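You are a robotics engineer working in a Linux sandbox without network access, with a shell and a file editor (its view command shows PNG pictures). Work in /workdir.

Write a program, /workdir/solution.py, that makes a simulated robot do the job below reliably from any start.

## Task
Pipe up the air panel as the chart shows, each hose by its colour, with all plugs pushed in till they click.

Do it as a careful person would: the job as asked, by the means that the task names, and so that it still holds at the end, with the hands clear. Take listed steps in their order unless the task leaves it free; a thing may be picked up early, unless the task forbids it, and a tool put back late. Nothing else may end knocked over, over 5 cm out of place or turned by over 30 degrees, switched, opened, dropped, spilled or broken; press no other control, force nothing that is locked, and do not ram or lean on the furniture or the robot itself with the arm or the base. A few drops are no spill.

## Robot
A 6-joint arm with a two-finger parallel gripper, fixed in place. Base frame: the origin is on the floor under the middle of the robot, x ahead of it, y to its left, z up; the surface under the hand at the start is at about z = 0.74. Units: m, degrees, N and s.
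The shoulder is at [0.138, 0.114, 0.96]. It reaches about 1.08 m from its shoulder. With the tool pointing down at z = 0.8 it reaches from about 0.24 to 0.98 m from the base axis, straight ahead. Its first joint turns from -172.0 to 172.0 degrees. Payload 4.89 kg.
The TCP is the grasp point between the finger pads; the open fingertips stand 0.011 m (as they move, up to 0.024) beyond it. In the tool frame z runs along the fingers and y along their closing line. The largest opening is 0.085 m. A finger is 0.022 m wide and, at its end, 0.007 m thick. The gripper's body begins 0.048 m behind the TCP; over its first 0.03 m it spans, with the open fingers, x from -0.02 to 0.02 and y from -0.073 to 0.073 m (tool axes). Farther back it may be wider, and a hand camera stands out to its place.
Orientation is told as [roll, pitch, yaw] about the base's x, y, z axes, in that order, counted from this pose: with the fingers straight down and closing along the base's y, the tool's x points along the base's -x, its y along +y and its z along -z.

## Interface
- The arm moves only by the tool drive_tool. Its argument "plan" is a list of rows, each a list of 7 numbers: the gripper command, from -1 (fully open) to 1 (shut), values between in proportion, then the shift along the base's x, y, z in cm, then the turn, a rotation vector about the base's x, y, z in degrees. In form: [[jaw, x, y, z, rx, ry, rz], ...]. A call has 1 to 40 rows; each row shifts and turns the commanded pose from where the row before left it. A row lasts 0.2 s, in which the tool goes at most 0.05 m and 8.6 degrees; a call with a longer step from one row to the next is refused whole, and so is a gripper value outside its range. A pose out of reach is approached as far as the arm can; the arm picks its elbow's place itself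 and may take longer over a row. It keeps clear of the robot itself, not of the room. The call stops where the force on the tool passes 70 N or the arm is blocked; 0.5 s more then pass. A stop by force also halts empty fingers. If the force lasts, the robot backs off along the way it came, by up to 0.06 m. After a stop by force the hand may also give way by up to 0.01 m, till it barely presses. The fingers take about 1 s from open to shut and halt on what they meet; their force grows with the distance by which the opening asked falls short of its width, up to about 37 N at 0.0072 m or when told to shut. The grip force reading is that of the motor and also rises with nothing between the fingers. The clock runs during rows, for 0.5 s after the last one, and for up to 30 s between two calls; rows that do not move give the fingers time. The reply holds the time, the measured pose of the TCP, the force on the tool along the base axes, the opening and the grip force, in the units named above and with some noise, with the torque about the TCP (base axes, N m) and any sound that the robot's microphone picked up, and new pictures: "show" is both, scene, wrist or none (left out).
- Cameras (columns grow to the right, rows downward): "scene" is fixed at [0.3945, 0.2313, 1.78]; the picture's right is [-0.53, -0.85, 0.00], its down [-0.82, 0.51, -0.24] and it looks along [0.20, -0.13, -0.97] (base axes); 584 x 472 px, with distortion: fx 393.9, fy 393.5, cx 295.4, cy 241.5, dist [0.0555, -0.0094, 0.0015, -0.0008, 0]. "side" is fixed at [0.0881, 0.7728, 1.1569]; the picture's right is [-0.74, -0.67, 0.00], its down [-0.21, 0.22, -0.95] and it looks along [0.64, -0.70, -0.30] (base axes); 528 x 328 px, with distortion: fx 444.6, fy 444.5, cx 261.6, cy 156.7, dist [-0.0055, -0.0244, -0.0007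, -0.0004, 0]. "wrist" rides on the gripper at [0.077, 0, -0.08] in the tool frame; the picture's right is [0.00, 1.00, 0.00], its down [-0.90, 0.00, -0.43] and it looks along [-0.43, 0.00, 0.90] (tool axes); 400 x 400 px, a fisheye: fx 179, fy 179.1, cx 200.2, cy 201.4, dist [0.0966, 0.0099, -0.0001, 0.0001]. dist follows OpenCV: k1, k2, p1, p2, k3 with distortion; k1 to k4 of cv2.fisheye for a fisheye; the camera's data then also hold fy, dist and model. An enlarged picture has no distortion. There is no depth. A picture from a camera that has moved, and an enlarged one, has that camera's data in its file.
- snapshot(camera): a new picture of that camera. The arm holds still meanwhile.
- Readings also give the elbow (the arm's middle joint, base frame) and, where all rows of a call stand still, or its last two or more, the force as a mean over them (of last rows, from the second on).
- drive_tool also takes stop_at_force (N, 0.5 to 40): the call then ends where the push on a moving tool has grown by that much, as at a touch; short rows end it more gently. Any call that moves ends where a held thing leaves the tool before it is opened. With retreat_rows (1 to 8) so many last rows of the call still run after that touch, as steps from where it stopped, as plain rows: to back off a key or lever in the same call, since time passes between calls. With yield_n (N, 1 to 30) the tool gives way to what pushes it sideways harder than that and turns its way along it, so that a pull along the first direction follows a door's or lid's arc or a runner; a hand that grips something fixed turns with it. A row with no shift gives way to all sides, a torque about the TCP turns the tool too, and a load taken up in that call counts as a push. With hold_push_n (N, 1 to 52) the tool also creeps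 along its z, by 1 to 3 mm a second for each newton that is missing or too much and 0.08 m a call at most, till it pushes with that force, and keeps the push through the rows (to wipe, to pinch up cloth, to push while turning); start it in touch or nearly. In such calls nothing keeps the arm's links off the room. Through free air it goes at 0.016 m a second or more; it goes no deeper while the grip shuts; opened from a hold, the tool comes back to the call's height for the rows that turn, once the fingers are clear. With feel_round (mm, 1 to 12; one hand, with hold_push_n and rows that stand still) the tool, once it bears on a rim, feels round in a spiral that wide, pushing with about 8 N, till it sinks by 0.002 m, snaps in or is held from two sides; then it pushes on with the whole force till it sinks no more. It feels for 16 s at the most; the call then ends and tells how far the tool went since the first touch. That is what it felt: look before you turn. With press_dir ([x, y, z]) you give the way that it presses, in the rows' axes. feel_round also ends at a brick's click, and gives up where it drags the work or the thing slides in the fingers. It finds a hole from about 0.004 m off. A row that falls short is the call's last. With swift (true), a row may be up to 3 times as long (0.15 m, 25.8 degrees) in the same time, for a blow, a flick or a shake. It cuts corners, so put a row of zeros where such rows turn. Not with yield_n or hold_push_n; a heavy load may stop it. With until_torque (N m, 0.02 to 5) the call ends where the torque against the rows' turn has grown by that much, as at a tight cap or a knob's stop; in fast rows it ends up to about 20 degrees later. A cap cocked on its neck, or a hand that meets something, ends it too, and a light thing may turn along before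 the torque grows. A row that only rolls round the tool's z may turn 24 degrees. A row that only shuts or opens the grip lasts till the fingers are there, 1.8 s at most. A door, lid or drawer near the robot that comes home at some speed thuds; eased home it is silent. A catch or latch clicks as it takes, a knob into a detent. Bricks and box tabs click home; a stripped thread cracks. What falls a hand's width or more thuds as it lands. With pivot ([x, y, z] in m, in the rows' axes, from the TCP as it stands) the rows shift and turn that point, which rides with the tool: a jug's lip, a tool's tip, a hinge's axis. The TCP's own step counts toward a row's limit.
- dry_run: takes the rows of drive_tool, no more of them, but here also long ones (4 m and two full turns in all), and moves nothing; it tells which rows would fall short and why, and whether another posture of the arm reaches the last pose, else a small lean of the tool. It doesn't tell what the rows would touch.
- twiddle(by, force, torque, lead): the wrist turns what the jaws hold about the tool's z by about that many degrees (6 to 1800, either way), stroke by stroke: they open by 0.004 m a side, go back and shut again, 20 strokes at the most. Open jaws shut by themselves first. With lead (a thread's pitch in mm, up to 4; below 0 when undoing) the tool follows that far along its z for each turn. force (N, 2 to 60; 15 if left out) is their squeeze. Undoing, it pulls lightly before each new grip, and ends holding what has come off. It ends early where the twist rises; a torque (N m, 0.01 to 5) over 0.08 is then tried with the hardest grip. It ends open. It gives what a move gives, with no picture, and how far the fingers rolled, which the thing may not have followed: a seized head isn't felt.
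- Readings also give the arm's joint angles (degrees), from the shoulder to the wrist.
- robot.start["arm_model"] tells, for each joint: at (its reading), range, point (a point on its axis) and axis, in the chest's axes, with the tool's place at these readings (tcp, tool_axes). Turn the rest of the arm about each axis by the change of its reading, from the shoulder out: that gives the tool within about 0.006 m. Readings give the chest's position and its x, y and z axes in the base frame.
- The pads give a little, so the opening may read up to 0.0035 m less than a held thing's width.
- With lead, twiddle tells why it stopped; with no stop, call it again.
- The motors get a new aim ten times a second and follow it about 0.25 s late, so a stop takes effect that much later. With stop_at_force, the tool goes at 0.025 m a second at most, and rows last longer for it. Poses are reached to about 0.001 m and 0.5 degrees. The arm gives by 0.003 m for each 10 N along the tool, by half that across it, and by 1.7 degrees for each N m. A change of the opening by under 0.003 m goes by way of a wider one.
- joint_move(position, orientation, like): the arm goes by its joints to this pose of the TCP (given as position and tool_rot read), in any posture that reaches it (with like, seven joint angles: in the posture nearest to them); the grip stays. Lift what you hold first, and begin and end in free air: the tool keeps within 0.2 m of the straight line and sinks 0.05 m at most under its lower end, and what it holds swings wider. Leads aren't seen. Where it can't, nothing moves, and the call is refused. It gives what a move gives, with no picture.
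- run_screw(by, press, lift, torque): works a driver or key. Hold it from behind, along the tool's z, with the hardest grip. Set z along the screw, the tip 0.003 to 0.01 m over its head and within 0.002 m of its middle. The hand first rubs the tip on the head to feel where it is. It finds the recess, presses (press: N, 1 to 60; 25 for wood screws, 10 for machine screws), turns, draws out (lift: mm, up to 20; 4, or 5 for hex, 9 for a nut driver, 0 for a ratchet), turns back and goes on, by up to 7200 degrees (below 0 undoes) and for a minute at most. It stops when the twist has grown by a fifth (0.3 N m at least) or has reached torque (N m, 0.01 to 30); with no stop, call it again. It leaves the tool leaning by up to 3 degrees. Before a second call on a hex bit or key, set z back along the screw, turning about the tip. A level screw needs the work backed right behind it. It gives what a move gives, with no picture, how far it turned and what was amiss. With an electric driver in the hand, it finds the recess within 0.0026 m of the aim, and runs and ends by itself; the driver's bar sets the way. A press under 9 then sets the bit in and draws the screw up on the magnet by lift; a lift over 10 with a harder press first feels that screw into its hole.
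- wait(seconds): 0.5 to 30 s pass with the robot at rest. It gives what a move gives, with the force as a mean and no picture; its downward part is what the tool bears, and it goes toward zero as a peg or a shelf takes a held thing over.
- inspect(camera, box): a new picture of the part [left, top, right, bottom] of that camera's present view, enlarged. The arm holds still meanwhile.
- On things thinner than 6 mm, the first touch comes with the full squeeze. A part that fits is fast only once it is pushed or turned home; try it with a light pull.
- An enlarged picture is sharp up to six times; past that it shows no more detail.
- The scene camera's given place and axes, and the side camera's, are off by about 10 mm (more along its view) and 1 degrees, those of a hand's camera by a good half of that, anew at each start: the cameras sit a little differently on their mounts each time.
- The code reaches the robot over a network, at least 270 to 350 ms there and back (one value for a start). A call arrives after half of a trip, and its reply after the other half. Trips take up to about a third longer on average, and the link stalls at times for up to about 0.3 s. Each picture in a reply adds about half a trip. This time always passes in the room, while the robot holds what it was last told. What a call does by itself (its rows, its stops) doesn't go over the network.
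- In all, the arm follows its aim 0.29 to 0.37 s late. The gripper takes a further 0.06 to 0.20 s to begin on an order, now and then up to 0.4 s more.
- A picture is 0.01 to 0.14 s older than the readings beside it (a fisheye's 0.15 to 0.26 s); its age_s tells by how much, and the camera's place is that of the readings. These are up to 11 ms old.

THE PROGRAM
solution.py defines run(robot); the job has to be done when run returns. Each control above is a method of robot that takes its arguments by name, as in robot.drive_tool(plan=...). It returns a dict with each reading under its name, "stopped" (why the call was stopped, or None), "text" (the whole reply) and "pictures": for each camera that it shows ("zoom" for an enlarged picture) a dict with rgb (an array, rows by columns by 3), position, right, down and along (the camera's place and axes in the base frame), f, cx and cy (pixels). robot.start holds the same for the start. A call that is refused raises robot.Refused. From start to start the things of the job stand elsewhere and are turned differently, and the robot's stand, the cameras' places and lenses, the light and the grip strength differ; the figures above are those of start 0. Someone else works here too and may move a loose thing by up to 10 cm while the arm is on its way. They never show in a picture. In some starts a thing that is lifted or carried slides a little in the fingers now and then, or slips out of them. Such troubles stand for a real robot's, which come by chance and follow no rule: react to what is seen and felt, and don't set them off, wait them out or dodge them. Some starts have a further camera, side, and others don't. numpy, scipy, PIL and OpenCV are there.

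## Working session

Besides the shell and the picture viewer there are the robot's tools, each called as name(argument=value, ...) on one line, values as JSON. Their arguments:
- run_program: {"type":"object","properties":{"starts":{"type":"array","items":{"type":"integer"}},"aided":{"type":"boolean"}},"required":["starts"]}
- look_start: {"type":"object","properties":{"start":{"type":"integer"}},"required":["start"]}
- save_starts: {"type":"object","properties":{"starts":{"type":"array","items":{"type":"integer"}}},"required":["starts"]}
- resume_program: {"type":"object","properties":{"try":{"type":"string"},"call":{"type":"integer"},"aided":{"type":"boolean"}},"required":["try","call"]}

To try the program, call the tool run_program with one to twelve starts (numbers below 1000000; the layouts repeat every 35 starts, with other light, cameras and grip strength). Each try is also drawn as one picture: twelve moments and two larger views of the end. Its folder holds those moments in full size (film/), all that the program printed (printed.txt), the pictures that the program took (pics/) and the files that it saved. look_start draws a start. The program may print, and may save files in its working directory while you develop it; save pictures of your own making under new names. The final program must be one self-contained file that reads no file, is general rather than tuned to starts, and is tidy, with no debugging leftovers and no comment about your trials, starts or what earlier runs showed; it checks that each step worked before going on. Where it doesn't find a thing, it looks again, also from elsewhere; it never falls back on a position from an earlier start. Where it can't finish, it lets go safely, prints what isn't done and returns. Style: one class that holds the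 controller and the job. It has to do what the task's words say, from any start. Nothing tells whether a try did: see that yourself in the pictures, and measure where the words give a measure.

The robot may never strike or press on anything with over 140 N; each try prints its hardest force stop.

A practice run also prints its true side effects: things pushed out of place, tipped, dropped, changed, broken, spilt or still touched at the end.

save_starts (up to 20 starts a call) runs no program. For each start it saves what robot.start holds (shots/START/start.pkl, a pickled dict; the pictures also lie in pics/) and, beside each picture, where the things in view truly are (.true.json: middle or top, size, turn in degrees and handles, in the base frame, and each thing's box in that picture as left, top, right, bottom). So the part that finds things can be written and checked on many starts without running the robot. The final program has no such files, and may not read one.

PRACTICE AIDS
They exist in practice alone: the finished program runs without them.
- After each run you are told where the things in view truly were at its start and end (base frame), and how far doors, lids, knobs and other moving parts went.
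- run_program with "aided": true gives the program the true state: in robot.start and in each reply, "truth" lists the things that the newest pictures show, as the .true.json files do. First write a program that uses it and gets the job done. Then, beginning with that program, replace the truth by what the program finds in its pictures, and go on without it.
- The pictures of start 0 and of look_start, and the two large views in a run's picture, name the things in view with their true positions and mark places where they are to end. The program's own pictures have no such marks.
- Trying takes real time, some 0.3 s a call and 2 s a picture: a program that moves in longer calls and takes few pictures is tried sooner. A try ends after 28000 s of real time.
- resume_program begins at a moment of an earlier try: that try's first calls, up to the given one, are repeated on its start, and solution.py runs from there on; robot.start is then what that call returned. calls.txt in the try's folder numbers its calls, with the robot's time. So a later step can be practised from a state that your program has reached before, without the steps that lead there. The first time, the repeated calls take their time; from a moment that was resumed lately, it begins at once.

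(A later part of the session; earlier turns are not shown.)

run_program(starts=[141,142,143,144,145,146,147,148,149,150,151,152])

```text
start 141: the program ran to its end; ended at 592 s after 219 calls; force stops 0; side effects: none; picture: runs/030_start141/film.png
truly, at the start (base frame, m): black air hose middle [0.568, 0.541, 0.742]; black hose plug middle [0.536, 0.406, 0.747], turned 6.0 degrees; black hose plug middle [0.592, 0.405, 0.747], turned 8.0 degrees; black air hose middle [0.658, 0.54, 0.742]; black hose plug middle [0.629, 0.404, 0.747], turned 7.0 degrees; black hose plug middle [0.685, 0.404, 0.747], turned 10.0 degrees; blue air hose middle [0.505, -0.045, 0.737]; blue hose plug middle [0.548, 0.087, 0.747], turned 149.0 degrees; blue hose plug middle [0.596, 0.058, 0.747], turned 149.0 degrees; white air hose middle [0.629, 0.169, 0.743]; white hose plug middle [0.596, 0.227, 0.747], turned 12.0 degrees; white hose plug middle [0.642, 0.259, 0.747], turned -136.0 degrees; blue air hose middle [0.702, 0.023, 0.742]; blue hose plug middle [0.65, 0.151, 0.747], turned 7.0 degrees; blue hose plug middle [0.705, 0.162, 0.747], turned -155.0 degrees; red air hose middle [0.722, 0.382, 0.746]
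truly, at the end (base frame, m): black air hose middle [0.67, 0.456, 0.761]; black hose plug middle [0.774, 0.291, 0.78], turned -93.0 degrees; black hose plug middle [0.774, 0.62, 0.78], turned -90.0 degrees; black air hose middle [0.65, 0.439, 0.756]; black hose plug middle [0.774, 0.333, 0.78], turned -90.0 degrees; black hose plug middle [0.774, 0.545, 0.78], turned -92.0 degrees; blue air hose middle [0.674, 0.075, 0.762]; blue hose plug middle [0.774, 0.249, 0.78], turned 87.0 degrees; blue hose plug middle [0.774, -0.095, 0.78], turned 90.0 degrees; white air hose middle [0.703, 0.163, 0.767]; white hose plug middle [0.774, 0.207, 0.78], turned -90.0 degrees; white hose plug middle [0.774, 0.085, 0.78], turned -87.0 degrees; blue air hose middle [0.644, 0.087, 0.755]; blue hose plug middle [0.774, 0.165, 0.78], turned -91.0 degrees; blue hose plug middle [0.774, 0.01, 0.78], turned 96.0 degrees; red air hose middle [0.719, 0.413, 0.758]
All hoses are plugged in.

start 142: the program ran to its end; ended at 593 s after 229 calls; force stops 0; side effects: none; picture: runs/030_start142/film.png
truly, at the start (base frame, m): black air hose middle [0.608, 0.493, 0.743]; black hose plug middle [0.55, 0.369, 0.747], turned -14.0 degrees; black hose plug middle [0.604, 0.354, 0.747], turned -14.0 degrees; black air hose middle [0.653, 0.583, 0.743]; black hose plug middle [0.655, 0.446, 0.748], turned -55.0 degrees; black hose plug middle [0.709, 0.455, 0.747], turned 18.0 degrees; blue air hose middle [0.629, -0.013, 0.742]; blue hose plug middle [0.615, 0.121, 0.747], turned -155.0 degrees; blue hose plug middle [0.67, 0.122, 0.747], turned -175.0 degrees; white air hose middle [0.58, 0.154, 0.743]; white hose plug middle [0.544, 0.23, 0.747], turned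 -36.0 degrees; white hose plug middle [0.599, 0.241, 0.747], turned -145.0 degrees; blue air hose middle [0.738, -0.145, 0.742]; blue hose plug middle [0.668, -0.026, 0.747], turned -150.0 degrees; blue hose plug middle [0.721, -0.008, 0.747], turned -152.0 degrees; red air hose middle [0.706, 0.338, 0.746]
truly, at the end (base frame, m): black air hose middle [0.681, 0.396, 0.767]; black hose plug middle [0.774, 0.241, 0.78], turned 102.0 degrees; black hose plug middle [0.774, 0.57, 0.78], turned -91.0 degrees; black air hose middle [0.675, 0.423, 0.762]; black hose plug middle [0.774, 0.283, 0.78], turned 84.0 degrees; black hose plug middle [0.774, 0.495, 0.78], turned 96.0 degrees; blue air hose middle [0.675, 0.028, 0.759]; blue hose plug middle [0.774, 0.199, 0.78], turned 88.0 degrees; blue hose plug middle [0.774, -0.145, 0.78], turned 92.0 degrees; white air hose middle [0.697, 0.098, 0.765]; white hose plug middle [0.774, 0.157, 0.78], turned 90.0 degrees; white hose plug middle [0.774, 0.035, 0.78], turned 58.0 degrees; blue air hose middle [0.655, 0.038, 0.759]; blue hose plug middle [0.774, -0.04, 0.78], turned -89.0 degrees; blue hose plug middle [0.774, 0.115, 0.78], turned 88.0 degrees; red air hose middle [0.719, 0.361, 0.757]
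All hoses are plugged in.

start 143: the program ran to its end; ended at 655 s after 245 calls; force stops 0; side effects: none; picture: runs/030_start143/film.png
truly, at the start (base frame, m): black air hose middle [0.63, 0.57, 0.743]; black hose plug middle [0.637, 0.43, 0.747], turned 35.0 degrees; black hose plug middle [0.693, 0.447, 0.747], turned -44.0 degrees; black air hose middle [0.692, 0.455, 0.742]; black hose plug middle [0.633, 0.329, 0.747], turned 3.0 degrees; black hose plug middle [0.687, 0.316, 0.747], turned 8.0 degrees; blue air hose middle [0.599, -0.094, 0.742]; blue hose plug middle [0.568, 0.041, 0.747], turned -168.0 degrees; blue hose plug middle [0.624, 0.042, 0.747], turned -169.0 degrees; white air hose middle [0.604, 0.151, 0.743]; white hose plug middle [0.587, 0.237, 0.747], turned -60.0 degrees; white hose plug middle [0.642, 0.23, 0.747], turned -125.0 degrees; blue air hose middle [0.694, -0.212, 0.742]; blue hose plug middle [0.683, -0.074, 0.747], turned -176.0 degrees; blue hose plug middle [0.739, -0.081, 0.747], turned -177.0 degrees; red air hose middle [0.751, 0.249, 0.751]
truly, at the end (base frame, m): black air hose middle [0.654, 0.359, 0.756]; black hose plug middle [0.774, 0.233, 0.78], turned -93.0 degrees; black hose plug middle [0.774, 0.445, 0.78], turned 92.0 degrees; black air hose middle [0.672, 0.355, 0.761]; black hose plug middle [0.774, 0.191, 0.78], turned 81.0 degrees; black hose plug middle [0.774, 0.52, 0.78], turned 100.0 degrees; blue air hose middle [0.674, -0.023, 0.76]; blue hose plug middle [0.774, 0.149, 0.78], turned 98.0 degrees; blue hose plug middle [0.774, -0.195, 0.78], turned -118.0 degrees; white air hose middle [0.697, 0.045, 0.766]; white hose plug middle [0.774, 0.107, 0.78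], turned 90.0 degrees; white hose plug middle [0.774, -0.015, 0.78], turned 82.0 degrees; blue air hose middle [0.644, -0.011, 0.756]; blue hose plug middle [0.774, 0.065, 0.78], turned 102.0 degrees; blue hose plug middle [0.774, -0.09, 0.78], turned -99.0 degrees; red air hose middle [0.719, 0.306, 0.763]
All hoses are plugged in.

start 144: the program ran to its end; ended at 744 s after 277 calls; force stops 0; side effects: none; picture: runs/030_start144/film.png
truly, at the start (base frame, m): black air hose middle [0.554, 0.494, 0.742]; black hose plug middle [0.518, 0.361, 0.747], turned 4.0 degrees; black hose plug middle [0.574, 0.357, 0.747], turned 6.0 degrees; black air hose middle [0.706, 0.596, 0.742]; black hose plug middle [0.659, 0.466, 0.747], turned -1.0 degrees; black hose plug middle [0.714, 0.458, 0.747], turned 1.0 degrees; blue air hose middle [0.478, -0.048, 0.742]; blue hose plug middle [0.507, 0.087, 0.747], turned 157.0 degrees; blue hose plug middle [0.558, 0.064, 0.747], turned 157.0 degrees; white air hose middle [0.523, 0.166, 0.743]; white hose plug middle [0.525, 0.253, 0.747], turned -73.0 degrees; white hose plug middle [0.578, 0.234, 0.747], turned -139.0 degrees; blue air hose middle [0.596, -0.015, 0.742]; blue hose plug middle [0.657, 0.109, 0.747], turned 154.0 degrees; blue hose plug middle [0.701, 0.074, 0.747], turned 151.0 degrees; red air hose middle [0.661, 0.347, 0.746]
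truly, at the end (base frame, m): black air hose middle [0.62, 0.406, 0.761]; black hose plug middle [0.724, 0.241, 0.78], turned -93.0 degrees; black hose plug middle [0.724, 0.57, 0.78], turned -97.0 degrees; black air hose middle [0.618, 0.385, 0.758]; black hose plug middle [0.724, 0.495, 0.78], turned 88.0 degrees; black hose plug middle [0.724, 0.283, 0.78], turned 88.0 degrees; blue air hose middle [0.625, 0.027, 0.76]; blue hose plug middle [0.724, 0.199, 0.78], turned -88.0 degrees; blue hose plug middle [0.724, -0.145, 0.78], turned 91.0 degrees; white air hose middle [0.646, 0.096, 0.77]; white hose plug middle [0.724, 0.157, 0.78], turned -84.0 degrees; white hose plug middle [0.724, 0.035, 0.78], turned -92.0 degrees; blue air hose middle [0.594, 0.038, 0.756]; blue hose plug middle [0.724, 0.115, 0.78], turned 92.0 degrees; blue hose plug middle [0.724, -0.04, 0.78], turned -93.0 degrees; red air hose middle [0.669, 0.364, 0.756]
All hoses are plugged in.

start 145: the program ran to its end; ended at 640 s after 252 calls; force stops 0; side effects: none; picture: runs/030_start145/film.png
truly, at the start (base frame, m): black air hose middle [0.537, 0.628, 0.742]; black hose plug middle [0.541, 0.49, 0.747], turned 21.0 degrees; black hose plug middle [0.596, 0.503, 0.747], turned 24.0 degrees; black air hose middle [0.637, 0.617, 0.742]; black hose plug middle [0.645, 0.479, 0.747], turned 22.0 degrees; black hose plug middle [0.699, 0.493, 0.747], turned 25.0 degrees; blue air hose middle [0.675, 0.015, 0.742]; blue hose plug middle [0.66, 0.153, 0.747], turned -167.0 degrees; blue hose plug middle [0.716, 0.148, 0.747], turned -32.0 degrees; white air hose middle [0.62, 0.177, 0.743]; white hose plug middle [0.583, 0.256, 0.747], turned -98.0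 degrees; white hose plug middle [0.638, 0.262, 0.747], turned -67.0 degrees; blue air hose middle [0.744, -0.062, 0.743]; blue hose plug middle [0.694, 0.068, 0.748], turned 100.0 degrees; blue hose plug middle [0.751, 0.077, 0.747], turned -141.0 degrees; red air hose middle [0.722, 0.381, 0.746]
truly, at the end (base frame, m): black air hose middle [0.67, 0.456, 0.762]; black hose plug middle [0.773, 0.291, 0.781], turned 60.0 degrees; black hose plug middle [0.774, 0.62, 0.78], turned -91.0 degrees; black air hose middle [0.649, 0.439, 0.756]; black hose plug middle [0.774, 0.333, 0.78], turned 91.0 degrees; black hose plug middle [0.774, 0.545, 0.78], turned 107.0 degrees; blue air hose middle [0.675, 0.078, 0.761]; blue hose plug middle [0.774, 0.249, 0.78], turned 98.0 degrees; blue hose plug middle [0.774, -0.095, 0.78], turned 92.0 degrees; white air hose middle [0.696, 0.144, 0.768]; white hose plug middle [0.774, 0.207, 0.78], turned 88.0 degrees; white hose plug middle [0.774, 0.085, 0.78], turned -108.0 degrees; blue air hose middle [0.644, 0.08, 0.756]; blue hose plug middle [0.774, 0.165, 0.78], turned -126.0 degrees; blue hose plug middle [0.774, 0.01, 0.78], turned -91.0 degrees; red air hose middle [0.719, 0.413, 0.758]
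All hoses are plugged in.

start 146: the program ran to its end; ended at 620 s after 229 calls; force stops 0; side effects: none; picture: runs/030_start146/film.png
truly, at the start (base frame, m): black air hose middle [0.605, 0.52, 0.742]; black hose plug middle [0.579, 0.384, 0.747], turned 8.0 degrees; black hose plug middle [0.635, 0.385, 0.747], turned 11.0 degrees; black air hose middle [0.722, 0.434, 0.742]; black hose plug middle [0.685, 0.301, 0.747], turned 4.0 degrees; black hose plug middle [0.741, 0.297, 0.747], turned 6.0 degrees; blue air hose middle [0.638, -0.163, 0.742]; blue hose plug middle [0.601, -0.029, 0.747], turned -163.0 degrees; blue hose plug middle [0.657, -0.025, 0.747], turned -167.0 degrees; white air hose middle [0.643, 0.125, 0.743]; white hose plug middle [0.638, 0.212, 0.747], turned -68.0 degrees; white hose plug middle [0.692, 0.197, 0.747], turned -134.0 degrees; blue air hose middle [0.708, -0.055, 0.742]; blue hose plug middle [0.624, 0.058, 0.747], turned -150.0 degrees; blue hose plug middle [0.677, 0.077, 0.747], turned -156.0 degrees; red air hose middle [0.781, 0.272, 0.746]
truly, at the end (base frame, m): black air hose middle [0.72, 0.356, 0.761]; black hose plug middle [0.824, 0.191, 0.78], turned 93.0 degrees; black hose plug middle [0.824, 0.52, 0.78], turned -95.0 degrees; black air hose middle [0.699, 0.339, 0.756]; black hose plug middle [0.824, 0.233, 0.78], turned -95.0 degrees; black hose plug middle [0.824, 0.445, 0.78], turned 87.0 degrees; blue air hose middle [0.732, -0.024, 0.766]; blue hose plug middle [0.824, -0.195, 0.78], turned -85.0 degrees; blue hose plug middle [0.824, 0.149, 0.78], turned -94.0 degrees; white air hose middle [0.747, 0.046, 0.764]; white hose plug middle [0.824, 0.107, 0.78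], turned 91.0 degrees; white hose plug middle [0.824, -0.015, 0.78], turned -107.0 degrees; blue air hose middle [0.697, 0.002, 0.758]; blue hose plug middle [0.824, 0.065, 0.78], turned 157.0 degrees; blue hose plug middle [0.824, -0.09, 0.78], turned 89.0 degrees; red air hose middle [0.768, 0.313, 0.758]
All hoses are plugged in.

start 147: the program ran to its end; ended at 576 s after 215 calls; force stops 0; side effects: none; picture: runs/030_start147/film.png
truly, at the start (base frame, m): black air hose middle [0.584, 0.475, 0.742]; black hose plug middle [0.579, 0.336, 0.747], turned 18.0 degrees; black hose plug middle [0.634, 0.346, 0.747], turned 19.0 degrees; black air hose middle [0.763, 0.432, 0.742]; black hose plug middle [0.689, 0.315, 0.747], turned -13.0 degrees; black hose plug middle [0.741, 0.295, 0.747], turned -11.0 degrees; blue air hose middle [0.644, -0.045, 0.742]; blue hose plug middle [0.684, 0.082, 0.747], turned 163.0 degrees; blue hose plug middle [0.737, 0.061, 0.747], turned 167.0 degrees; white air hose middle [0.652, 0.15, 0.743]; white hose plug middle [0.615, 0.229, 0.747], turned -45.0 degrees; white hose plug middle [0.671, 0.235, 0.747], turned -111.0 degrees; blue air hose middle [0.764, -0.154, 0.742]; blue hose plug middle [0.686, -0.04, 0.747], turned -11.0 degrees; blue hose plug middle [0.738, -0.018, 0.747], turned -150.0 degrees; red air hose middle [0.769, 0.271, 0.746]
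truly, at the end (base frame, m): black air hose middle [0.72, 0.356, 0.761]; black hose plug middle [0.824, 0.191, 0.78], turned -93.0 degrees; black hose plug middle [0.824, 0.52, 0.78], turned -91.0 degrees; black air hose middle [0.699, 0.339, 0.755]; black hose plug middle [0.824, 0.233, 0.78], turned 86.0 degrees; black hose plug middle [0.824, 0.445, 0.78], turned -143.0 degrees; blue air hose middle [0.727, -0.02, 0.758]; blue hose plug middle [0.824, 0.149, 0.78], turned 5.0 degrees; blue hose plug middle [0.824, -0.195, 0.78], turned 94.0 degrees; white air hose middle [0.745, 0.045, 0.772]; white hose plug middle [0.824, 0.107, 0.78], turned 90.0 degrees; white hose plug middle [0.824, -0.015, 0.78], turned 91.0 degrees; blue air hose middle [0.693, -0.014, 0.758]; blue hose plug middle [0.824, 0.065, 0.78], turned -94.0 degrees; blue hose plug middle [0.824, -0.09, 0.78], turned 93.0 degrees; red air hose middle [0.767, 0.313, 0.758]
All hoses are plugged in.

start 148: the program ran to its end; ended at 604 s after 231 calls; force stops 0; side effects: none; picture: runs/030_start148/film.png
truly, at the start (base frame, m): black air hose middle [0.689, 0.528, 0.742]; black hose plug middle [0.658, 0.388, 0.747], turned 0.0 degrees; black hose plug middle [0.714, 0.397, 0.747], turned 33.0 degrees; black air hose middle [0.768, 0.597, 0.742]; black hose plug middle [0.748, 0.47, 0.747], turned 14.0 degrees; black hose plug middle [0.803, 0.454, 0.747], turned -180.0 degrees; blue air hose middle [0.632, -0.044, 0.742]; blue hose plug middle [0.666, 0.091, 0.747], turned 154.0 degrees; blue hose plug middle [0.717, 0.066, 0.747], turned 154.0 degrees; white air hose middle [0.752, 0.222, 0.743]; white hose plug middle [0.694, 0.287, 0.747], turned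 -12.0 degrees; white hose plug middle [0.745, 0.309, 0.747], turned -29.0 degrees; blue air hose middle [0.81, -0.155, 0.742]; blue hose plug middle [0.785, -0.019, 0.747], turned -171.0 degrees; blue hose plug middle [0.841, -0.02, 0.747], turned -172.0 degrees; red air hose middle [0.807, 0.335, 0.748]
truly, at the end (base frame, m): black air hose middle [0.77, 0.406, 0.76]; black hose plug middle [0.874, 0.241, 0.78], turned 100.0 degrees; black hose plug middle [0.874, 0.57, 0.78], turned -90.0 degrees; black air hose middle [0.749, 0.391, 0.756]; black hose plug middle [0.874, 0.283, 0.78], turned -91.0 degrees; black hose plug middle [0.874, 0.495, 0.78], turned -88.0 degrees; blue air hose middle [0.775, 0.026, 0.759]; blue hose plug middle [0.874, 0.199, 0.78], turned 89.0 degrees; blue hose plug middle [0.874, -0.145, 0.78], turned 88.0 degrees; white air hose middle [0.796, 0.095, 0.768]; white hose plug middle [0.874, 0.157, 0.78], turned 89.0 degrees; white hose plug middle [0.874, 0.035, 0.78], turned -94.0 degrees; blue air hose middle [0.743, 0.038, 0.759]; blue hose plug middle [0.874, 0.115, 0.78], turned 88.0 degrees; blue hose plug middle [0.874, -0.04, 0.78], turned -92.0 degrees; red air hose middle [0.817, 0.366, 0.762]
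All hoses are plugged in.

start 149: the program ran to its end; ended at 756 s after 286 calls; force stops 0; side effects: none; picture: runs/030_start149/film.png
truly, at the start (base frame, m): black air hose middle [0.612, 0.574, 0.742]; black hose plug middle [0.581, 0.439, 0.747], turned 6.0 degrees; black hose plug middle [0.637, 0.437, 0.747], turned 8.0 degrees; black air hose middle [0.785, 0.561, 0.742]; black hose plug middle [0.71, 0.444, 0.747], turned -14.0 degrees; black hose plug middle [0.762, 0.424, 0.747], turned -12.0 degrees; blue air hose middle [0.654, -0.039, 0.743]; blue hose plug middle [0.617, 0.11, 0.747], turned -100.0 degrees; blue hose plug middle [0.672, 0.079, 0.747], turned 9.0 degrees; white air hose middle [0.669, 0.25, 0.743]; white hose plug middle [0.636, 0.33, 0.747], turned -55.0 degrees; white hose plug middle [0.692, 0.334, 0.747], turned -119.0 degrees; blue air hose middle [0.718, -0.058, 0.743]; blue hose plug middle [0.715, 0.074, 0.747], turned -14.0 degrees; blue hose plug middle [0.771, 0.075, 0.747], turned -12.0 degrees; red air hose middle [0.765, 0.317, 0.749]
truly, at the end (base frame, m): black air hose middle [0.72, 0.407, 0.76]; black hose plug middle [0.824, 0.241, 0.78], turned -90.0 degrees; black hose plug middle [0.824, 0.57, 0.78], turned -91.0 degrees; black air hose middle [0.699, 0.391, 0.756]; black hose plug middle [0.824, 0.283, 0.78], turned -91.0 degrees; black hose plug middle [0.824, 0.495, 0.78], turned -89.0 degrees; blue air hose middle [0.741, 0.024, 0.762]; blue hose plug middle [0.824, -0.145, 0.78], turned 91.0 degrees; blue hose plug middle [0.824, 0.199, 0.78], turned 91.0 degrees; white air hose middle [0.747, 0.096, 0.762]; white hose plug middle [0.824, 0.157, 0.78], turned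 91.0 degrees; white hose plug middle [0.824, 0.035, 0.78], turned -152.0 degrees; blue air hose middle [0.694, 0.036, 0.756]; blue hose plug middle [0.824, 0.115, 0.78], turned 90.0 degrees; blue hose plug middle [0.824, -0.04, 0.78], turned -93.0 degrees; red air hose middle [0.766, 0.363, 0.762]
All hoses are plugged in.

start 150: the program ran to its end; ended at 645 s after 245 calls; force stops 0; side effects: none; picture: runs/030_start150/film.png
truly, at the start (base frame, m): black air hose middle [0.615, 0.512, 0.742]; black hose plug middle [0.618, 0.374, 0.747], turned 21.0 degrees; black hose plug middle [0.673, 0.386, 0.747], turned 23.0 degrees; black air hose middle [0.786, 0.582, 0.742]; black hose plug middle [0.73, 0.458, 0.747], turned -15.0 degrees; black hose plug middle [0.783, 0.441, 0.747], turned -12.0 degrees; blue air hose middle [0.706, -0.187, 0.744]; blue hose plug middle [0.649, -0.078, 0.747], turned -177.0 degrees; blue hose plug middle [0.721, -0.033, 0.747], turned 178.0 degrees; white air hose middle [0.657, 0.212, 0.743]; white hose plug middle [0.66, 0.299, 0.747], turned -74.0 degrees; white hose plug middle [0.713, 0.279, 0.747], turned -139.0 degrees; blue air hose middle [0.721, -0.103, 0.742]; blue hose plug middle [0.71, 0.031, 0.747], turned -13.0 degrees; blue hose plug middle [0.766, 0.032, 0.747], turned -137.0 degrees; red air hose middle [0.791, 0.302, 0.75]
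truly, at the end (base frame, m): black air hose middle [0.721, 0.406, 0.759]; black hose plug middle [0.824, 0.241, 0.78], turned 132.0 degrees; black hose plug middle [0.824, 0.57, 0.78], turned -91.0 degrees; black air hose middle [0.699, 0.384, 0.756]; black hose plug middle [0.824, 0.283, 0.78], turned -95.0 degrees; black hose plug middle [0.824, 0.495, 0.78], turned -92.0 degrees; blue air hose middle [0.695, 0.026, 0.756]; blue hose plug middle [0.824, 0.115, 0.78], turned 107.0 degrees; blue hose plug middle [0.824, -0.04, 0.78], turned 91.0 degrees; white air hose middle [0.746, 0.095, 0.766]; white hose plug middle [0.824, 0.157, 0.78], turned 91.0 degrees; white hose plug middle [0.824, 0.035, 0.78], turned -102.0 degrees; blue air hose middle [0.723, 0.027, 0.763]; blue hose plug middle [0.824, 0.199, 0.78], turned 147.0 degrees; blue hose plug middle [0.824, -0.145, 0.78], turned 96.0 degrees; red air hose middle [0.768, 0.36, 0.762]
All hoses are plugged in.

start 151: the program ran to its end; ended at 735 s after 273 calls; force stops 0; side effects: none; picture: runs/030_start151/film.png
truly, at the start (base frame, m): black air hose middle [0.675, 0.547, 0.743]; black hose plug middle [0.629, 0.416, 0.747], turned -8.0 degrees; black hose plug middle [0.691, 0.408, 0.747], turned 6.0 degrees; black air hose middle [0.632, 0.429, 0.742]; black hose plug middle [0.641, 0.291, 0.747], turned 19.0 degrees; black hose plug middle [0.695, 0.305, 0.747], turned 21.0 degrees; blue air hose middle [0.539, -0.235, 0.742]; blue hose plug middle [0.541, -0.096, 0.747], turned 178.0 degrees; blue hose plug middle [0.596, -0.109, 0.747], turned 177.0 degrees; white air hose middle [0.639, 0.139, 0.743]; white hose plug middle [0.627, 0.225, 0.747], turned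 -80.0 degrees; white hose plug middle [0.682, 0.215, 0.747], turned -176.0 degrees; blue air hose middle [0.69, -0.25, 0.742]; blue hose plug middle [0.66, -0.114, 0.747], turned -169.0 degrees; blue hose plug middle [0.716, -0.114, 0.747], turned -170.0 degrees; red air hose middle [0.726, 0.239, 0.746]
truly, at the end (base frame, m): black air hose middle [0.65, 0.299, 0.755]; black hose plug middle [0.774, 0.183, 0.78], turned 93.0 degrees; black hose plug middle [0.774, 0.395, 0.78], turned -125.0 degrees; black air hose middle [0.67, 0.305, 0.76]; black hose plug middle [0.774, 0.141, 0.78], turned -61.0 degrees; black hose plug middle [0.774, 0.47, 0.78], turned -99.0 degrees; blue air hose middle [0.673, -0.073, 0.764]; blue hose plug middle [0.774, 0.099, 0.78], turned -84.0 degrees; blue hose plug middle [0.774, -0.245, 0.78], turned -96.0 degrees; white air hose middle [0.703, -0.001, 0.774]; white hose plug middle [0.774, -0.065, 0.78], turned 104.0 degrees; white hose plug middle [0.774, 0.057, 0.78], turned -90.0 degrees; blue air hose middle [0.644, -0.059, 0.757]; blue hose plug middle [0.774, 0.015, 0.78], turned 81.0 degrees; blue hose plug middle [0.774, -0.14, 0.78], turned -74.0 degrees; red air hose middle [0.728, 0.257, 0.761]
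All hoses are plugged in.

start 152: the program ran to its end; ended at 594 s after 229 calls; force stops 0; side effects: none; picture: runs/030_start152/film.png
truly, at the start (base frame, m): black air hose middle [0.524, 0.429, 0.743]; black hose plug middle [0.496, 0.29, 0.747], turned 179.0 degrees; black hose plug middle [0.552, 0.297, 0.747], turned 179.0 degrees; black air hose middle [0.581, 0.514, 0.743]; black hose plug middle [0.578, 0.38, 0.747], turned 12.0 degrees; black hose plug middle [0.633, 0.381, 0.747], turned 149.0 degrees; blue air hose middle [0.545, -0.127, 0.742]; blue hose plug middle [0.481, -0.004, 0.747], turned -154.0 degrees; blue hose plug middle [0.535, 0.011, 0.747], turned -155.0 degrees; white air hose middle [0.596, 0.07, 0.743]; white hose plug middle [0.532, 0.13, 0.747], turned -25.0 degrees; white hose plug middle [0.582, 0.156, 0.747], turned -90.0 degrees; blue air hose middle [0.662, -0.208, 0.742]; blue hose plug middle [0.634, -0.073, 0.747], turned -169.0 degrees; blue hose plug middle [0.69, -0.072, 0.747], turned -170.0 degrees; red air hose middle [0.693, 0.27, 0.746]
truly, at the end (base frame, m): black air hose middle [0.633, 0.347, 0.768]; black hose plug middle [0.724, 0.191, 0.78], turned 85.0 degrees; black hose plug middle [0.724, 0.52, 0.78], turned -168.0 degrees; black air hose middle [0.623, 0.371, 0.76]; black hose plug middle [0.724, 0.233, 0.78], turned 93.0 degrees; black hose plug middle [0.724, 0.445, 0.78], turned 100.0 degrees; blue air hose middle [0.623, -0.023, 0.764]; blue hose plug middle [0.724, 0.149, 0.78], turned 85.0 degrees; blue hose plug middle [0.724, -0.195, 0.78], turned -74.0 degrees; white air hose middle [0.646, 0.045, 0.766]; white hose plug middle [0.724, 0.107, 0.78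], turned 90.0 degrees; white hose plug middle [0.724, -0.015, 0.78], turned -115.0 degrees; blue air hose middle [0.594, -0.015, 0.756]; blue hose plug middle [0.724, 0.065, 0.78], turned 93.0 degrees; blue hose plug middle [0.724, -0.09, 0.78], turned -92.0 degrees; red air hose middle [0.67, 0.311, 0.756]
All hoses are plugged in.
```

```bash
cd /workdir/dev; python3 an.py 030; grep -h calib ../runs/030*/log.txt | cut -c1-150; cat ../runs/030_start149/printed.txt | tail -5
```

```text
030_start141 |IN|OUT|P|UP|DOWN tug2@89 stop@94|DOWN|VAC|5|4|3|1|2
030_start142 |IN|OUT|P|DOWN|VAC|UP|4|5|3 tug2@153|3|1|2 seat_gap_1_1.0_0.0008@216 stop@221
030_start143 |IN|OUT|P|DOWN|VAC|4|(blue) tug2@119|UP|5 tug2@149|5|3|1|2 tug2@214|2
030_start144 |IN|OUT|P|UP|DOWN|VAC|5 stop@124|4|3 tug2@153|3|1 tug12@186|1|2 tug2@216|2 clutter_0.03@228 stop@234 put_back@234 seat_gap_STOP_IN_0.81_0.0015@241 seat_gap_1_0.94_0.0013@241 stop@246 stop@253|2
030_start145 |IN|OUT|P|UP|DOWN|5|VAC|3 tug7@137|3 clutter_0.2@151|4 tug2@167|4 unseen@181|4 clutter_0.03@186|1|2 tug4@221|2
030_start146 |IN|OUT|P|UP|DOWN tug2@89 stop@94|DOWN|VAC|4|5|3|1|(black) tug2@198|2
030_start147 |IN|OUT|P|UP|DOWN|5|5|VAC|4|3|1|2
030_start148 |IN|OUT|P|DOWN|VAC|4|(blue) tug2@119|UP|5|3|1|2 tug2@200 stop@205|2
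030_start149 |IN|OUT|P tug4@54 stop@59|P|UP|DOWN|VAC|(blue) tug10@131|(blue) tug10@143 stop@148|(blue) tug12@153|4|5|3 stop@208 stop@212 stop@216 stop@220 stop@224 put_back@226|3|1|2
030_start150 |IN tug2@22|IN|OUT|(black) tug2@66|P|UP|DOWN|VAC|4|5|3|1|2 tug12@214|2
030_start151 |IN|OUT|P|DOWN|VAC tug2@89|VAC|4|(blue) tug2@133|UP|5|3 tug6@179|3|1 tug3@212|1|2 tug13@242|2
030_start152 |IN|OUT|P|DOWN|VAC|4|(blue) tug2@119|UP|5|(blue) tug2@163|3|1|2
calib [2, 6, 3, 0, 4, 4, 4, 4] 0.33 [ 2.1 -0.5 16.2  4.1 10.7  9.5] [0.7869 0.3742 0.7401] -0.04
calib [2, 6, 3, 0, 4, 4, 4, 4] 0.21 [-3.2  0.6 -1.  -9.7 10.7  3.3] [0.7855 0.3251 0.7401] -0.03
calib [2, 6, 3, 0, 4, 4, 4, 4] 0.21 [ 1.7 -2.9  4.5  2.7 -2.9  1.8] [0.7859 0.2743 0.7404] 0.01
calib [2, 6, 3, 0, 3, 4, 4, 4] 0.17 [  2.4   1.7 -10.6  -9.8   0.1   5.3] [0.7369 0.3235 0.7408] 0.0
calib [2, 6, 3, 0, 4, 4, 4, 4] 0.22 [ 1.3  3.3 -1.2  6.6 10.  -6.1] [0.7874 0.3746 0.7397] -0.06
calib [2, 6, 3, 0, 4, 4, 4, 4] 0.37 [ 0.1 -1.7 -4.7 14.9 -2.2  9.2] [0.8375 0.274  0.7406] -0.07
calib [2, 6, 3, 0, 4, 4, 4, 4] 0.35 [-0.3  2.  -8.9 -4.   6.  -3.6] [0.8375 0.2753 0.7398] -0.03
calib [2, 6, 3, 0, 4, 4, 4, 4] 0.33 [  1.8  -3.2 -12.2   7.3  -1.1   1.2] [0.8871 0.3246 0.7398] 0.05
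calib [2, 6, 3, 0, 4, 4, 4, 4] 0.41 [-4.   4.1  0.6  8.9 11.3  3.7] [0.8369 0.3259 0.7401] -0.06
calib [2, 6, 3, 0, 4, 4, 4, 4] 0.26 [-2.2 -0.5 -4.8 -1.1 -5.1  7.8] [0.8372 0.3235 0.7403] -0.05
calib [2, 6, 3, 1, 4, 4, 4, 4] 0.37 [-5.1 -9.2  4.1 -2.3  3.2 -6.2] [0.7876 0.2258 0.7404] -0.02
calib [2, 6, 3, 0, 4, 4, 4, 4] 0.24 [ 1.7  1.9 -3.5 -1.6  2.6  5.6] [0.7374 0.2742 0.7407] 0.01
All hoses are plugged in.
```

View /workdir/runs/030_start149/film.png

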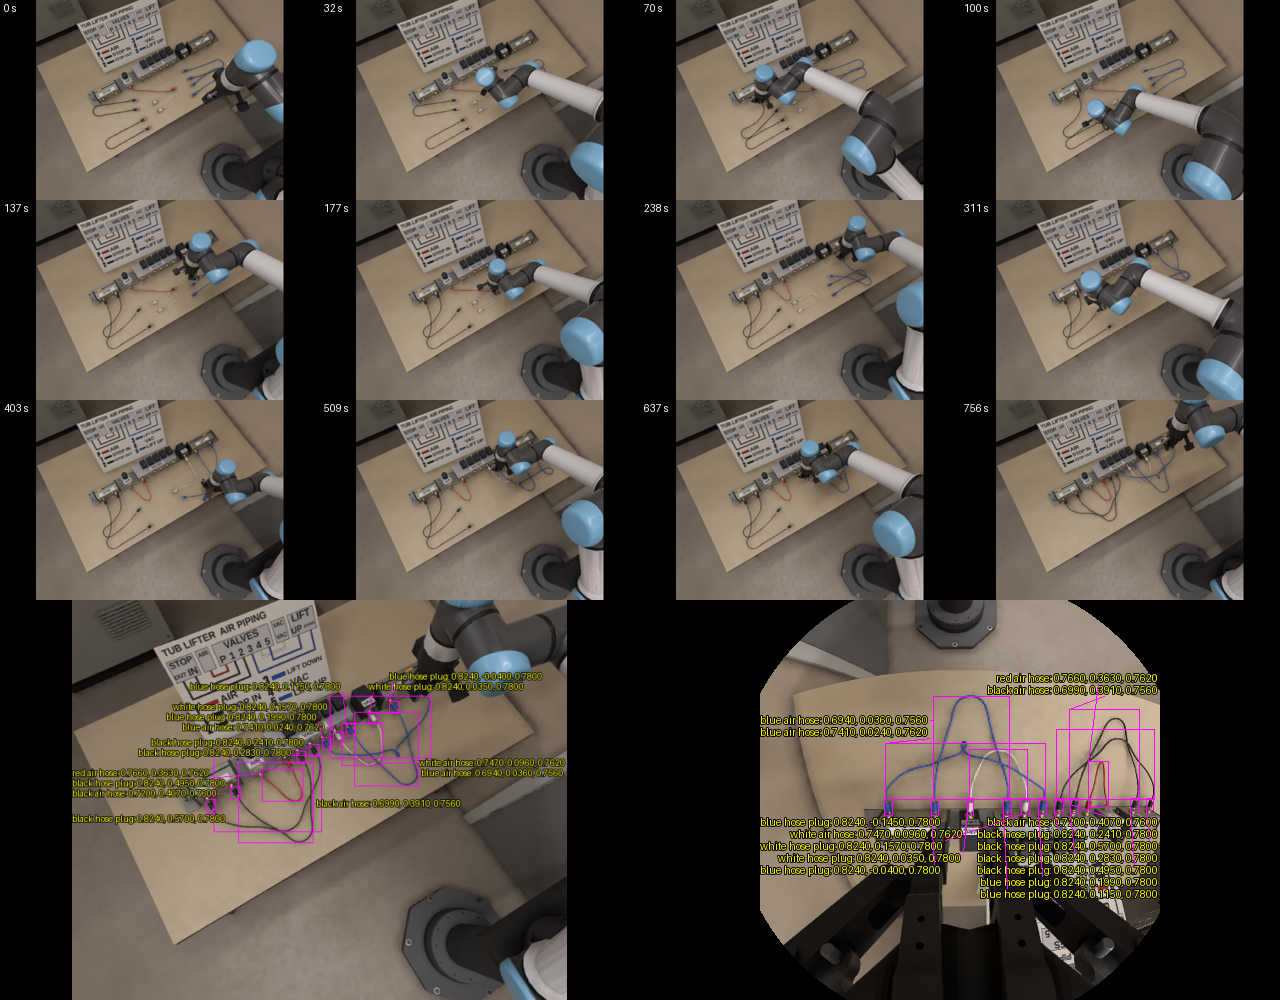

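```bash
cd /workdir/dev && cat final.sh && ./final.sh && wc /workdir/solution.py && sed -n 1,330p /workdir/solution.py
```

```text
#!/bin/bash
# clean build
cd /workdir; { grep -v '#DEV' dev/main.py | cat -s | python3 -c "
import sys,re
s=sys.stdin.read().rstrip('\n').replace('\n\nclass PanelPiper','\n\n\nclass PanelPiper')
print(s+'\n\n\ndef run(robot):\n    PanelPiper(robot).pipe_up()')"; } > ${1:-solution.py}; python3 -m py_compile ${1:-solution.py}
 1072  6891 60006 /workdir/solution.py
"""Pipes up the air panel: finds the sockets, traces the hoses and plugs them in."""
from collections import namedtuple
from itertools import combinations, permutations

import cv2
import numpy as np
from scipy import ndimage
from scipy.optimize import least_squares
from scipy.spatial.transform import Rotation

# The panel frame has its origin on the table under the mouth of port P, x into
# the sockets, y along the row of sockets and z up. Lengths are in metres.
PORTS = {"STOP OUT": 0.245, "STOP IN": 0.170, "P": 0.0, "1": -0.042, "2": -0.084,
         "3": -0.126, "4": -0.168, "5": -0.210, "VAC": -0.290, "LIFT UP": -0.365,
         "LIFT DOWN": -0.470}
PORT_HEIGHT = 0.040
AIR_OUTLET = np.array([-0.003, 0.082, 0.02])
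TABLE_EDGE = -0.29
TABLE_HEIGHT = 0.74
# A wall stands to the right of the table; the forearm clears it with the wrist left of this.
RIGHT_LIMIT = -0.54

# The chart: each hose from left to right. The red one comes fixed to the AIR unit.
CHART = {"red": [("AIR", "P")],
         "black": [("STOP OUT", "2"), ("STOP IN", "1")],
         "blue": [("3", "LIFT DOWN"), ("5", "LIFT UP")],
         "white": [("4", "VAC")]}
HOSE_LENGTH = {"red": 0.25, "black": 0.458, "blue": 0.458, "white": 0.26}
COLOURS = {port: colour for colour, hoses in CHART.items() for hose in hoses for port in hose}
MATES = {a: b for hoses in CHART.values() for hose in hoses for a, b in permutations(hose)}
# The long spans are closed last, so that they do not come to lie over loose plugs.
Half = namedtuple("Half", "middle ports")
LEFT = Half(0.12, ["STOP IN", "STOP OUT", "P", "1", "2"])
RIGHT = Half(-0.31, ["LIFT UP", "LIFT DOWN", "VAC", "4", "5", "3"])
STAGES = [(LEFT, LEFT.ports[:3])] + 4 * [(RIGHT, RIGHT.ports), (LEFT, LEFT.ports)]

# A plug, measured from the middle of its sleeve.
PLUG_RADIUS, SLEEVE_LENGTH = 0.007, 0.021
COLLAR, NOSE, TAIL = 0.0185, 0.028, 0.019
# How it looks from above: a layer, a stretch along it and one across it (mm), and a weight.
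PLUG_PATTERN = [("own", (-8, 8), (-5, 5), 0.1), ("any", (-8, 8), (-5, 5), 0.375),
                ("own", (-8, 8), (-11, -9), -0.08), ("own", (-8, 8), (9, 11), -0.08),
                ("own", (-15, -13), (-5, 5), -0.22), ("metal", (13, 23), (-1, 1), 0.28),
                ("hose", (-28, -22), (0, 0), 0.19), ("hose", (-42, -30), (0, 0), 0.125),
                ("hose", (32, 40), (0, 0), -0.04)]
# For a plug in a port: the mix of red, green and blue that shows its sleeve, and where that begins.
SLEEVES = {"red": ((1, -1, 0), 0.008), "black": ((0, -1, 0), 0.008),
           "blue": ((-1, 0, 1), 0.008), "white": ((0, 1, 0), 0.0068)}

FINGERS_DOWN = np.diag([-1.0, 1.0, -1.0])
CAMERA_IN_TOOL = np.array([0.077, 0.0, -0.08])
FINGERTIP = 0.0244
FULL_OPENING, PLUG_OPENING, HOSE_OPENING = 0.085, 0.021, 0.011
# The arm: where its first two axes meet, the links of its wrist and the length of the rest.
SHOULDER = np.array([0.06, 0.0, 0.96])
WRIST_ASIDE, WRIST_AHEAD, WRIST_TO_TCP, ARM_LENGTH = 0.134, 0.1, 0.242, 0.817
CARRY_HEIGHT = 0.068
X, Y, Z = np.eye(3)
CELL = 0.001
HOSE_STEP = 0.004
# A hose that rises to a port looks longer from above, by about this much.
RISE = 0.017
# The cost at which a traced way is no hose at all.
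LOST_WAY = 50.0

Plug = namedtuple("Plug", "colour centre heading score")
Way = namedtuple("Way", "cost points headings")
Grip = namedtuple("Grip", "shift depth pitch roll")
LooseEnd = namedtuple("LooseEnd", "plug way anchor goals")


class PanelPiper:
    """The controller of the arm and the job it does."""

    def __init__(self, robot):
        self.robot = robot
        self.reply = robot.start
        self.origin = np.zeros(3)
        self.heading = 0.0
        self.camera_error = np.zeros(6)
        self.jaw = -1.0
        self.aim, self.angles = np.zeros(3), np.zeros(3)
        self.adopt_pose()
        self.lens = robot.start["pictures"]["wrist"]
        self.lens_axes = self.camera_axes(self.lens) @ self.rotation(self.angles)
        self.reading_bias = (self.aim + self.rotation(self.angles) @ CAMERA_IN_TOOL
                             - self.lens["position"])
        self.seated = {"AIR"}
        self.gaps, self.first_gaps = {}, {}
        self.astray = {}
        self.pairings = {}
        self.mishaps = []
        self.leans = {}
        self.outline = self.hand_outline()

    # ---------------------------------------------------------------- frames

    @staticmethod
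    def rotation(angles):
        """The tool's axes, as columns, for [pitch, roll, yaw] in degrees, turned in that order."""
        return Rotation.from_euler("yxz", angles, degrees=True).as_matrix() @ FINGERS_DOWN

    @staticmethod
    def spin(degrees):
        return Rotation.from_euler("z", degrees, degrees=True).as_matrix()

    def to_base(self, points):
        return np.asarray(points) @ self.spin(self.heading).T + self.origin

    def to_panel(self, points):
        return (np.asarray(points) - self.origin) @ self.spin(self.heading)

    @staticmethod
    def mouth(port):
        return np.array([0.0, PORTS[port], PORT_HEIGHT])

    # ---------------------------------------------------------------- motion

    def tcp(self):
        """The measured place of the TCP in the panel frame."""
        return self.to_panel(self.reply["position"] - self.reading_bias)

    def measured_angles(self):
        angles = Rotation.from_euler("xyz", self.reply["tool_rot"], degrees=True).as_euler("yxz", degrees=True)
        return angles - 360 * np.round((angles - self.angles) / 360)

    def adopt_pose(self):
        """Takes the measured pose as the commanded one."""
        self.aim, self.angles = np.array(self.reply["position"], float), self.measured_angles()

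    def path(self, poses, step):
        """The commanded (place, angles) in the base frame, from now through these poses."""
        path = [(self.aim, self.angles)]
        for place, lean in poses:
            start, goal = path[-1], (self.to_base(place) + self.reading_bias, np.add(lean, self.heading * Z))
            count = int(max(np.linalg.norm(goal[0] - start[0]) / step, np.abs(goal[1] - start[1]).sum() / 8)) + 1
            path += zip(*(np.linspace(a, b, count + 1)[1:] for a, b in zip(start, goal)))
        return path

    def rows(self, path):
        return [[self.jaw, *(100 * (after[0] - before[0])).tolist(),
                 *Rotation.from_matrix(self.rotation(after[1]) @ self.rotation(before[1]).T)
                 .as_rotvec(degrees=True).tolist()] for before, after in zip(path, path[1:])]

    def swing(self, wrist):
        """The angle of the arm's first joint with the wrist at a place."""
        ahead, left, _ = self.to_base(wrist) - SHOULDER
        return np.degrees(np.arctan2(left, ahead) - np.arcsin(WRIST_ASIDE / np.hypot(ahead, left))) - self.heading

    def reaches(self, pose, spare=0.01):
        """Whether the arm is long enough for a pose."""
        wrist = self.withdrawn(pose, WRIST_TO_TCP)[0]
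        aside = self.spin(self.swing(wrist)) @ Y
        back = np.cross(aside, pose[0] - wrist)
        span = wrist - self.to_panel(SHOULDER) - WRIST_ASIDE * aside + WRIST_AHEAD * back / np.linalg.norm(back)
        return np.linalg.norm(span) < ARM_LENGTH - spare

    def move(self, *poses, step=0.04, **options):
        """Goes through the poses and comes to rest; False if the arm stopped or fell short."""
        path = self.path(poses, step)
        path += path[-1:] * 2
        for first in range(0, len(path) - 1, 40):
            part = path[first:first + 41]
            self.reply = self.robot.drive_tool(plan=self.rows(part), **options)
            self.aim, self.angles = part[-1]
            if "on the row's line" in self.reply["text"]:
                places, angles = (ndimage.zoom(np.array(values), (20, 1), order=1) for values in zip(*part))
                nearest = np.linalg.norm(places - self.reply["position"], axis=1).argmin()
                self.aim, self.angles = places[nearest], angles[nearest]
                return False
            if self.reply["stopped"] or np.linalg.norm(self.reply["position"] - self.aim) > 0.006:
                self.adopt_pose()
                return False
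        # What the commanded pose has drifted by is taken out bit by bit.
        self.aim = self.aim + 0.35 * (self.reply["position"] - self.aim)
        self.angles = self.angles + 0.35 * (self.measured_angles() - self.angles)
        return True

    def withdrawn(self, pose, distance):
        """The pose that lies this far back along the fingers."""
        return pose[0] - distance * self.rotation(pose[1])[:, 2], pose[1]

    def present_pose(self):
        return self.to_panel(self.aim - self.reading_bias), self.angles - self.heading * Z

    def set_opening(self, width):
        self.jaw = 1.0 - 2.0 * width / FULL_OPENING
        self.reply = self.robot.drive_tool(plan=[[self.jaw, 0, 0, 0, 0, 0, 0]])

    # --------------------------------------------------------------- cameras

    @staticmethod
    def camera_axes(picture):
        return np.array([picture["right"], picture["down"], picture["along"]], float)

    def corrected(self, picture, error):
        """A picture of the hand camera with the error of its mount taken out."""
        axes = self.camera_axes(picture)
        right, down, along = Rotation.from_rotvec(error[3:]).as_matrix().T @ axes
        return dict(picture, position=picture["position"] + error[:3] @ axes,
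                    right=right, down=down, along=along)

    def project(self, picture, points):
        """Pixels at which a picture shows points of the panel frame."""
        seen = (self.to_base(points) - picture["position"]) @ self.camera_axes(picture).T
        depth = np.maximum(seen[..., 2:], 1e-6)
        flat = seen[..., :2] / depth
        radius = np.linalg.norm(flat, axis=-1, keepdims=True) + 1e-12
        if picture.get("model") == "fisheye":
            angle = np.arctan(radius)
            flat = flat / radius * angle * np.polyval([*picture["dist"][::-1], 1.0], angle ** 2)
        elif picture.get("model") == "radial":
            flat = flat * np.polyval([picture["dist"][1], picture["dist"][0], 1.0],
                                     np.minimum(radius, 1.5) ** 2)
        return flat * [picture["f"], picture.get("fy", picture["f"])] + [picture["cx"], picture["cy"]]

    def rectify(self, pictures, grid):
        """The colours that the pictures show at a grid of points; NaN where unseen."""
        image = np.full(grid.shape, np.nan, np.float32)
        best = np.zeros(grid.shape[:2])
        for picture in pictures:
            pixels = self.project(picture, grid).astype(np.float32)
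            size = np.array(picture["rgb"].shape[1::-1]) - 1
            inside = np.minimum(pixels, size - pixels).min(axis=-1)
            colours = cv2.remap(picture["rgb"], pixels[..., 0], pixels[..., 1], cv2.INTER_LINEAR)
            better = inside > best
            image[better], best[better] = colours[better], inside[better]
        return image

    @staticmethod
    def grid(centre, down, across, half_down, half_across, cell):
        """Points of a rectangle, as rows by columns by 3."""
        rows, columns = (np.arange(-round(half / cell), round(half / cell) + 1) * cell
                         for half in (half_down, half_across))
        return centre + rows[:, None, None] * down + columns[None, :, None] * across

    def zoom(self, points):
        """An enlarged picture of the hand camera that covers these points, as it is given."""
        tool = self.rotation(self.measured_angles())
        right, down, along = self.lens_axes @ tool.T
        place = self.reply["position"] - self.reading_bias + tool @ CAMERA_IN_TOOL
        view = dict(self.lens, position=place, right=right, down=down, along=along)
        pixels = self.project(self.corrected(view, self.camera_error), points).reshape(-1, 2)
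        size = np.array(self.lens["rgb"].shape[1::-1])
        low = np.clip(pixels.min(axis=0), 0, size - 30)
        high = np.clip(pixels.max(axis=0), low + 30, size)
        box = [int(value) for value in (*low, *high)]
        return self.robot.inspect(camera="wrist", box=box)["pictures"]["zoom"]

    def look(self, points):
        return self.corrected(self.zoom(points), self.camera_error)

    def place_camera(self, place, angles):
        """Brings the hand camera to a place, or as near to it as the arm reaches with ease."""
        place = np.maximum(place - self.rotation(angles) @ CAMERA_IN_TOOL, [-np.inf, RIGHT_LIMIT, 0])
        inward = (self.to_panel(SHOULDER) - place) * [1, 1, 0]
        while not self.reaches((place, angles), 0.02):
            place = place + 0.01 * inward
        return self.move((place, angles))

    # ------------------------------------------------------------- the panel

    def match_sockets(self, pictures, centre, reach, turns, cell):
        """Sets the panel frame to where the row of brass sockets shows best.

        Returns how many of the sockets show there.
        """
        grid = self.grid(np.array([*centre[:2], PORT_HEIGHT]), X, Y, *reach, cell)
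        image = self.rectify(pictures, grid)
        red, green, blue = np.moveaxis(np.nan_to_num(image) + 8, -1, 0)
        warmth = np.log(np.minimum(red, green) / blue)
        warmth = np.maximum(warmth, np.median(warmth[red > 8]))
        brass = (ndimage.gaussian_filter(warmth, 0.004 / cell)
                 - ndimage.gaussian_filter(warmth, 0.012 / cell))
        brass = np.tanh(brass / 0.08).astype(np.float32)
        along = np.array(list(PORTS.values()))
        best = (-np.inf,)
        for turn in turns:
            offsets = np.outer(along, self.spin(turn)[:2, 1]) / cell
            shifted = [cv2.warpAffine(brass, np.array([[1, 0, -column], [0, 1, -row]]),
                                      brass.shape[::-1]) for row, column in offsets]
            total = sum(shifted)
            peak = np.unravel_index(np.argmax(total), total.shape)
            if total[peak] > best[0]:
                best = (total[peak], grid[peak], turn, sum(s[peak] > 0.25 for s in shifted))
        _, place, turn, count = best
        self.origin = self.to_base(place - PORT_HEIGHT * Z)
        self.heading += turn
        return count

    def find_bores(self, picture, reach):
        """Pixels of the bores that show near where they are expected, by port."""
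        cell = 0.0004
        radius = np.linalg.norm(self.grid(np.zeros(3), Z, Y, 0.0068, 0.0068, cell), axis=-1)
        template = np.clip((radius - 0.0030) / 0.0008 + 0.5, 0, 1).astype(np.float32)
        disc = (radius < 0.0068).astype(np.float32)
        found = {}
        for port in PORTS:
            grid = self.grid(self.mouth(port), Z, Y, reach + 0.007, reach + 0.007, cell)
            image = self.rectify([picture], grid)
            if np.isnan(image[tuple(np.array(grid.shape[:2]) // 2)]).any():
                continue
            shade = np.nan_to_num(image[..., 0] - 0.5 * image[..., 2])
            match = np.nan_to_num(cv2.matchTemplate(shade, template, cv2.TM_CCOEFF_NORMED, mask=disc),
                                  posinf=0)
            match[ndimage.maximum_filter(np.isnan(image[..., 0]), len(disc))
                  [len(disc) // 2:, len(disc) // 2:][:len(match), :len(match)]] = 0
            if match.max() < 0.8:
                continue
            weight = np.maximum(match - 0.85 * match.max(), 0)
            row, column = np.array(ndimage.center_of_mass(weight)) + len(disc) // 2
            found[port] = self.project(picture, grid[0, 0] + cell * (row * Z + column * Y))
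        return found

    def adjust(self, sightings):
        """Fits the panel frame and the camera's mount to the bores seen; gives the miss in pixels."""
        def misses(values):
            self.camera_error, self.origin, self.heading = values[:6], values[6:9], np.degrees(values[9])
            errors = [self.project(self.corrected(picture, self.camera_error), self.mouth(port)) - pixel
                      for picture, bores in sightings for port, pixel in bores.items()]
            return np.r_[np.ravel(errors), values[:3] / 0.02, values[3:6] / 0.03]

        guess = np.r_[self.camera_error, self.origin, np.radians(self.heading)]
        fit = least_squares(misses, guess, x_scale=1e-3, loss="soft_l1", f_scale=0.5)
        return float(np.percentile(np.abs(misses(fit.x)[:-6]), 90))

    def calibrate(self):
        """Measures the panel from near by, and with it the hand camera's own place."""
        pictures = []
        for middle in (0.17, -0.11, -0.38):
```

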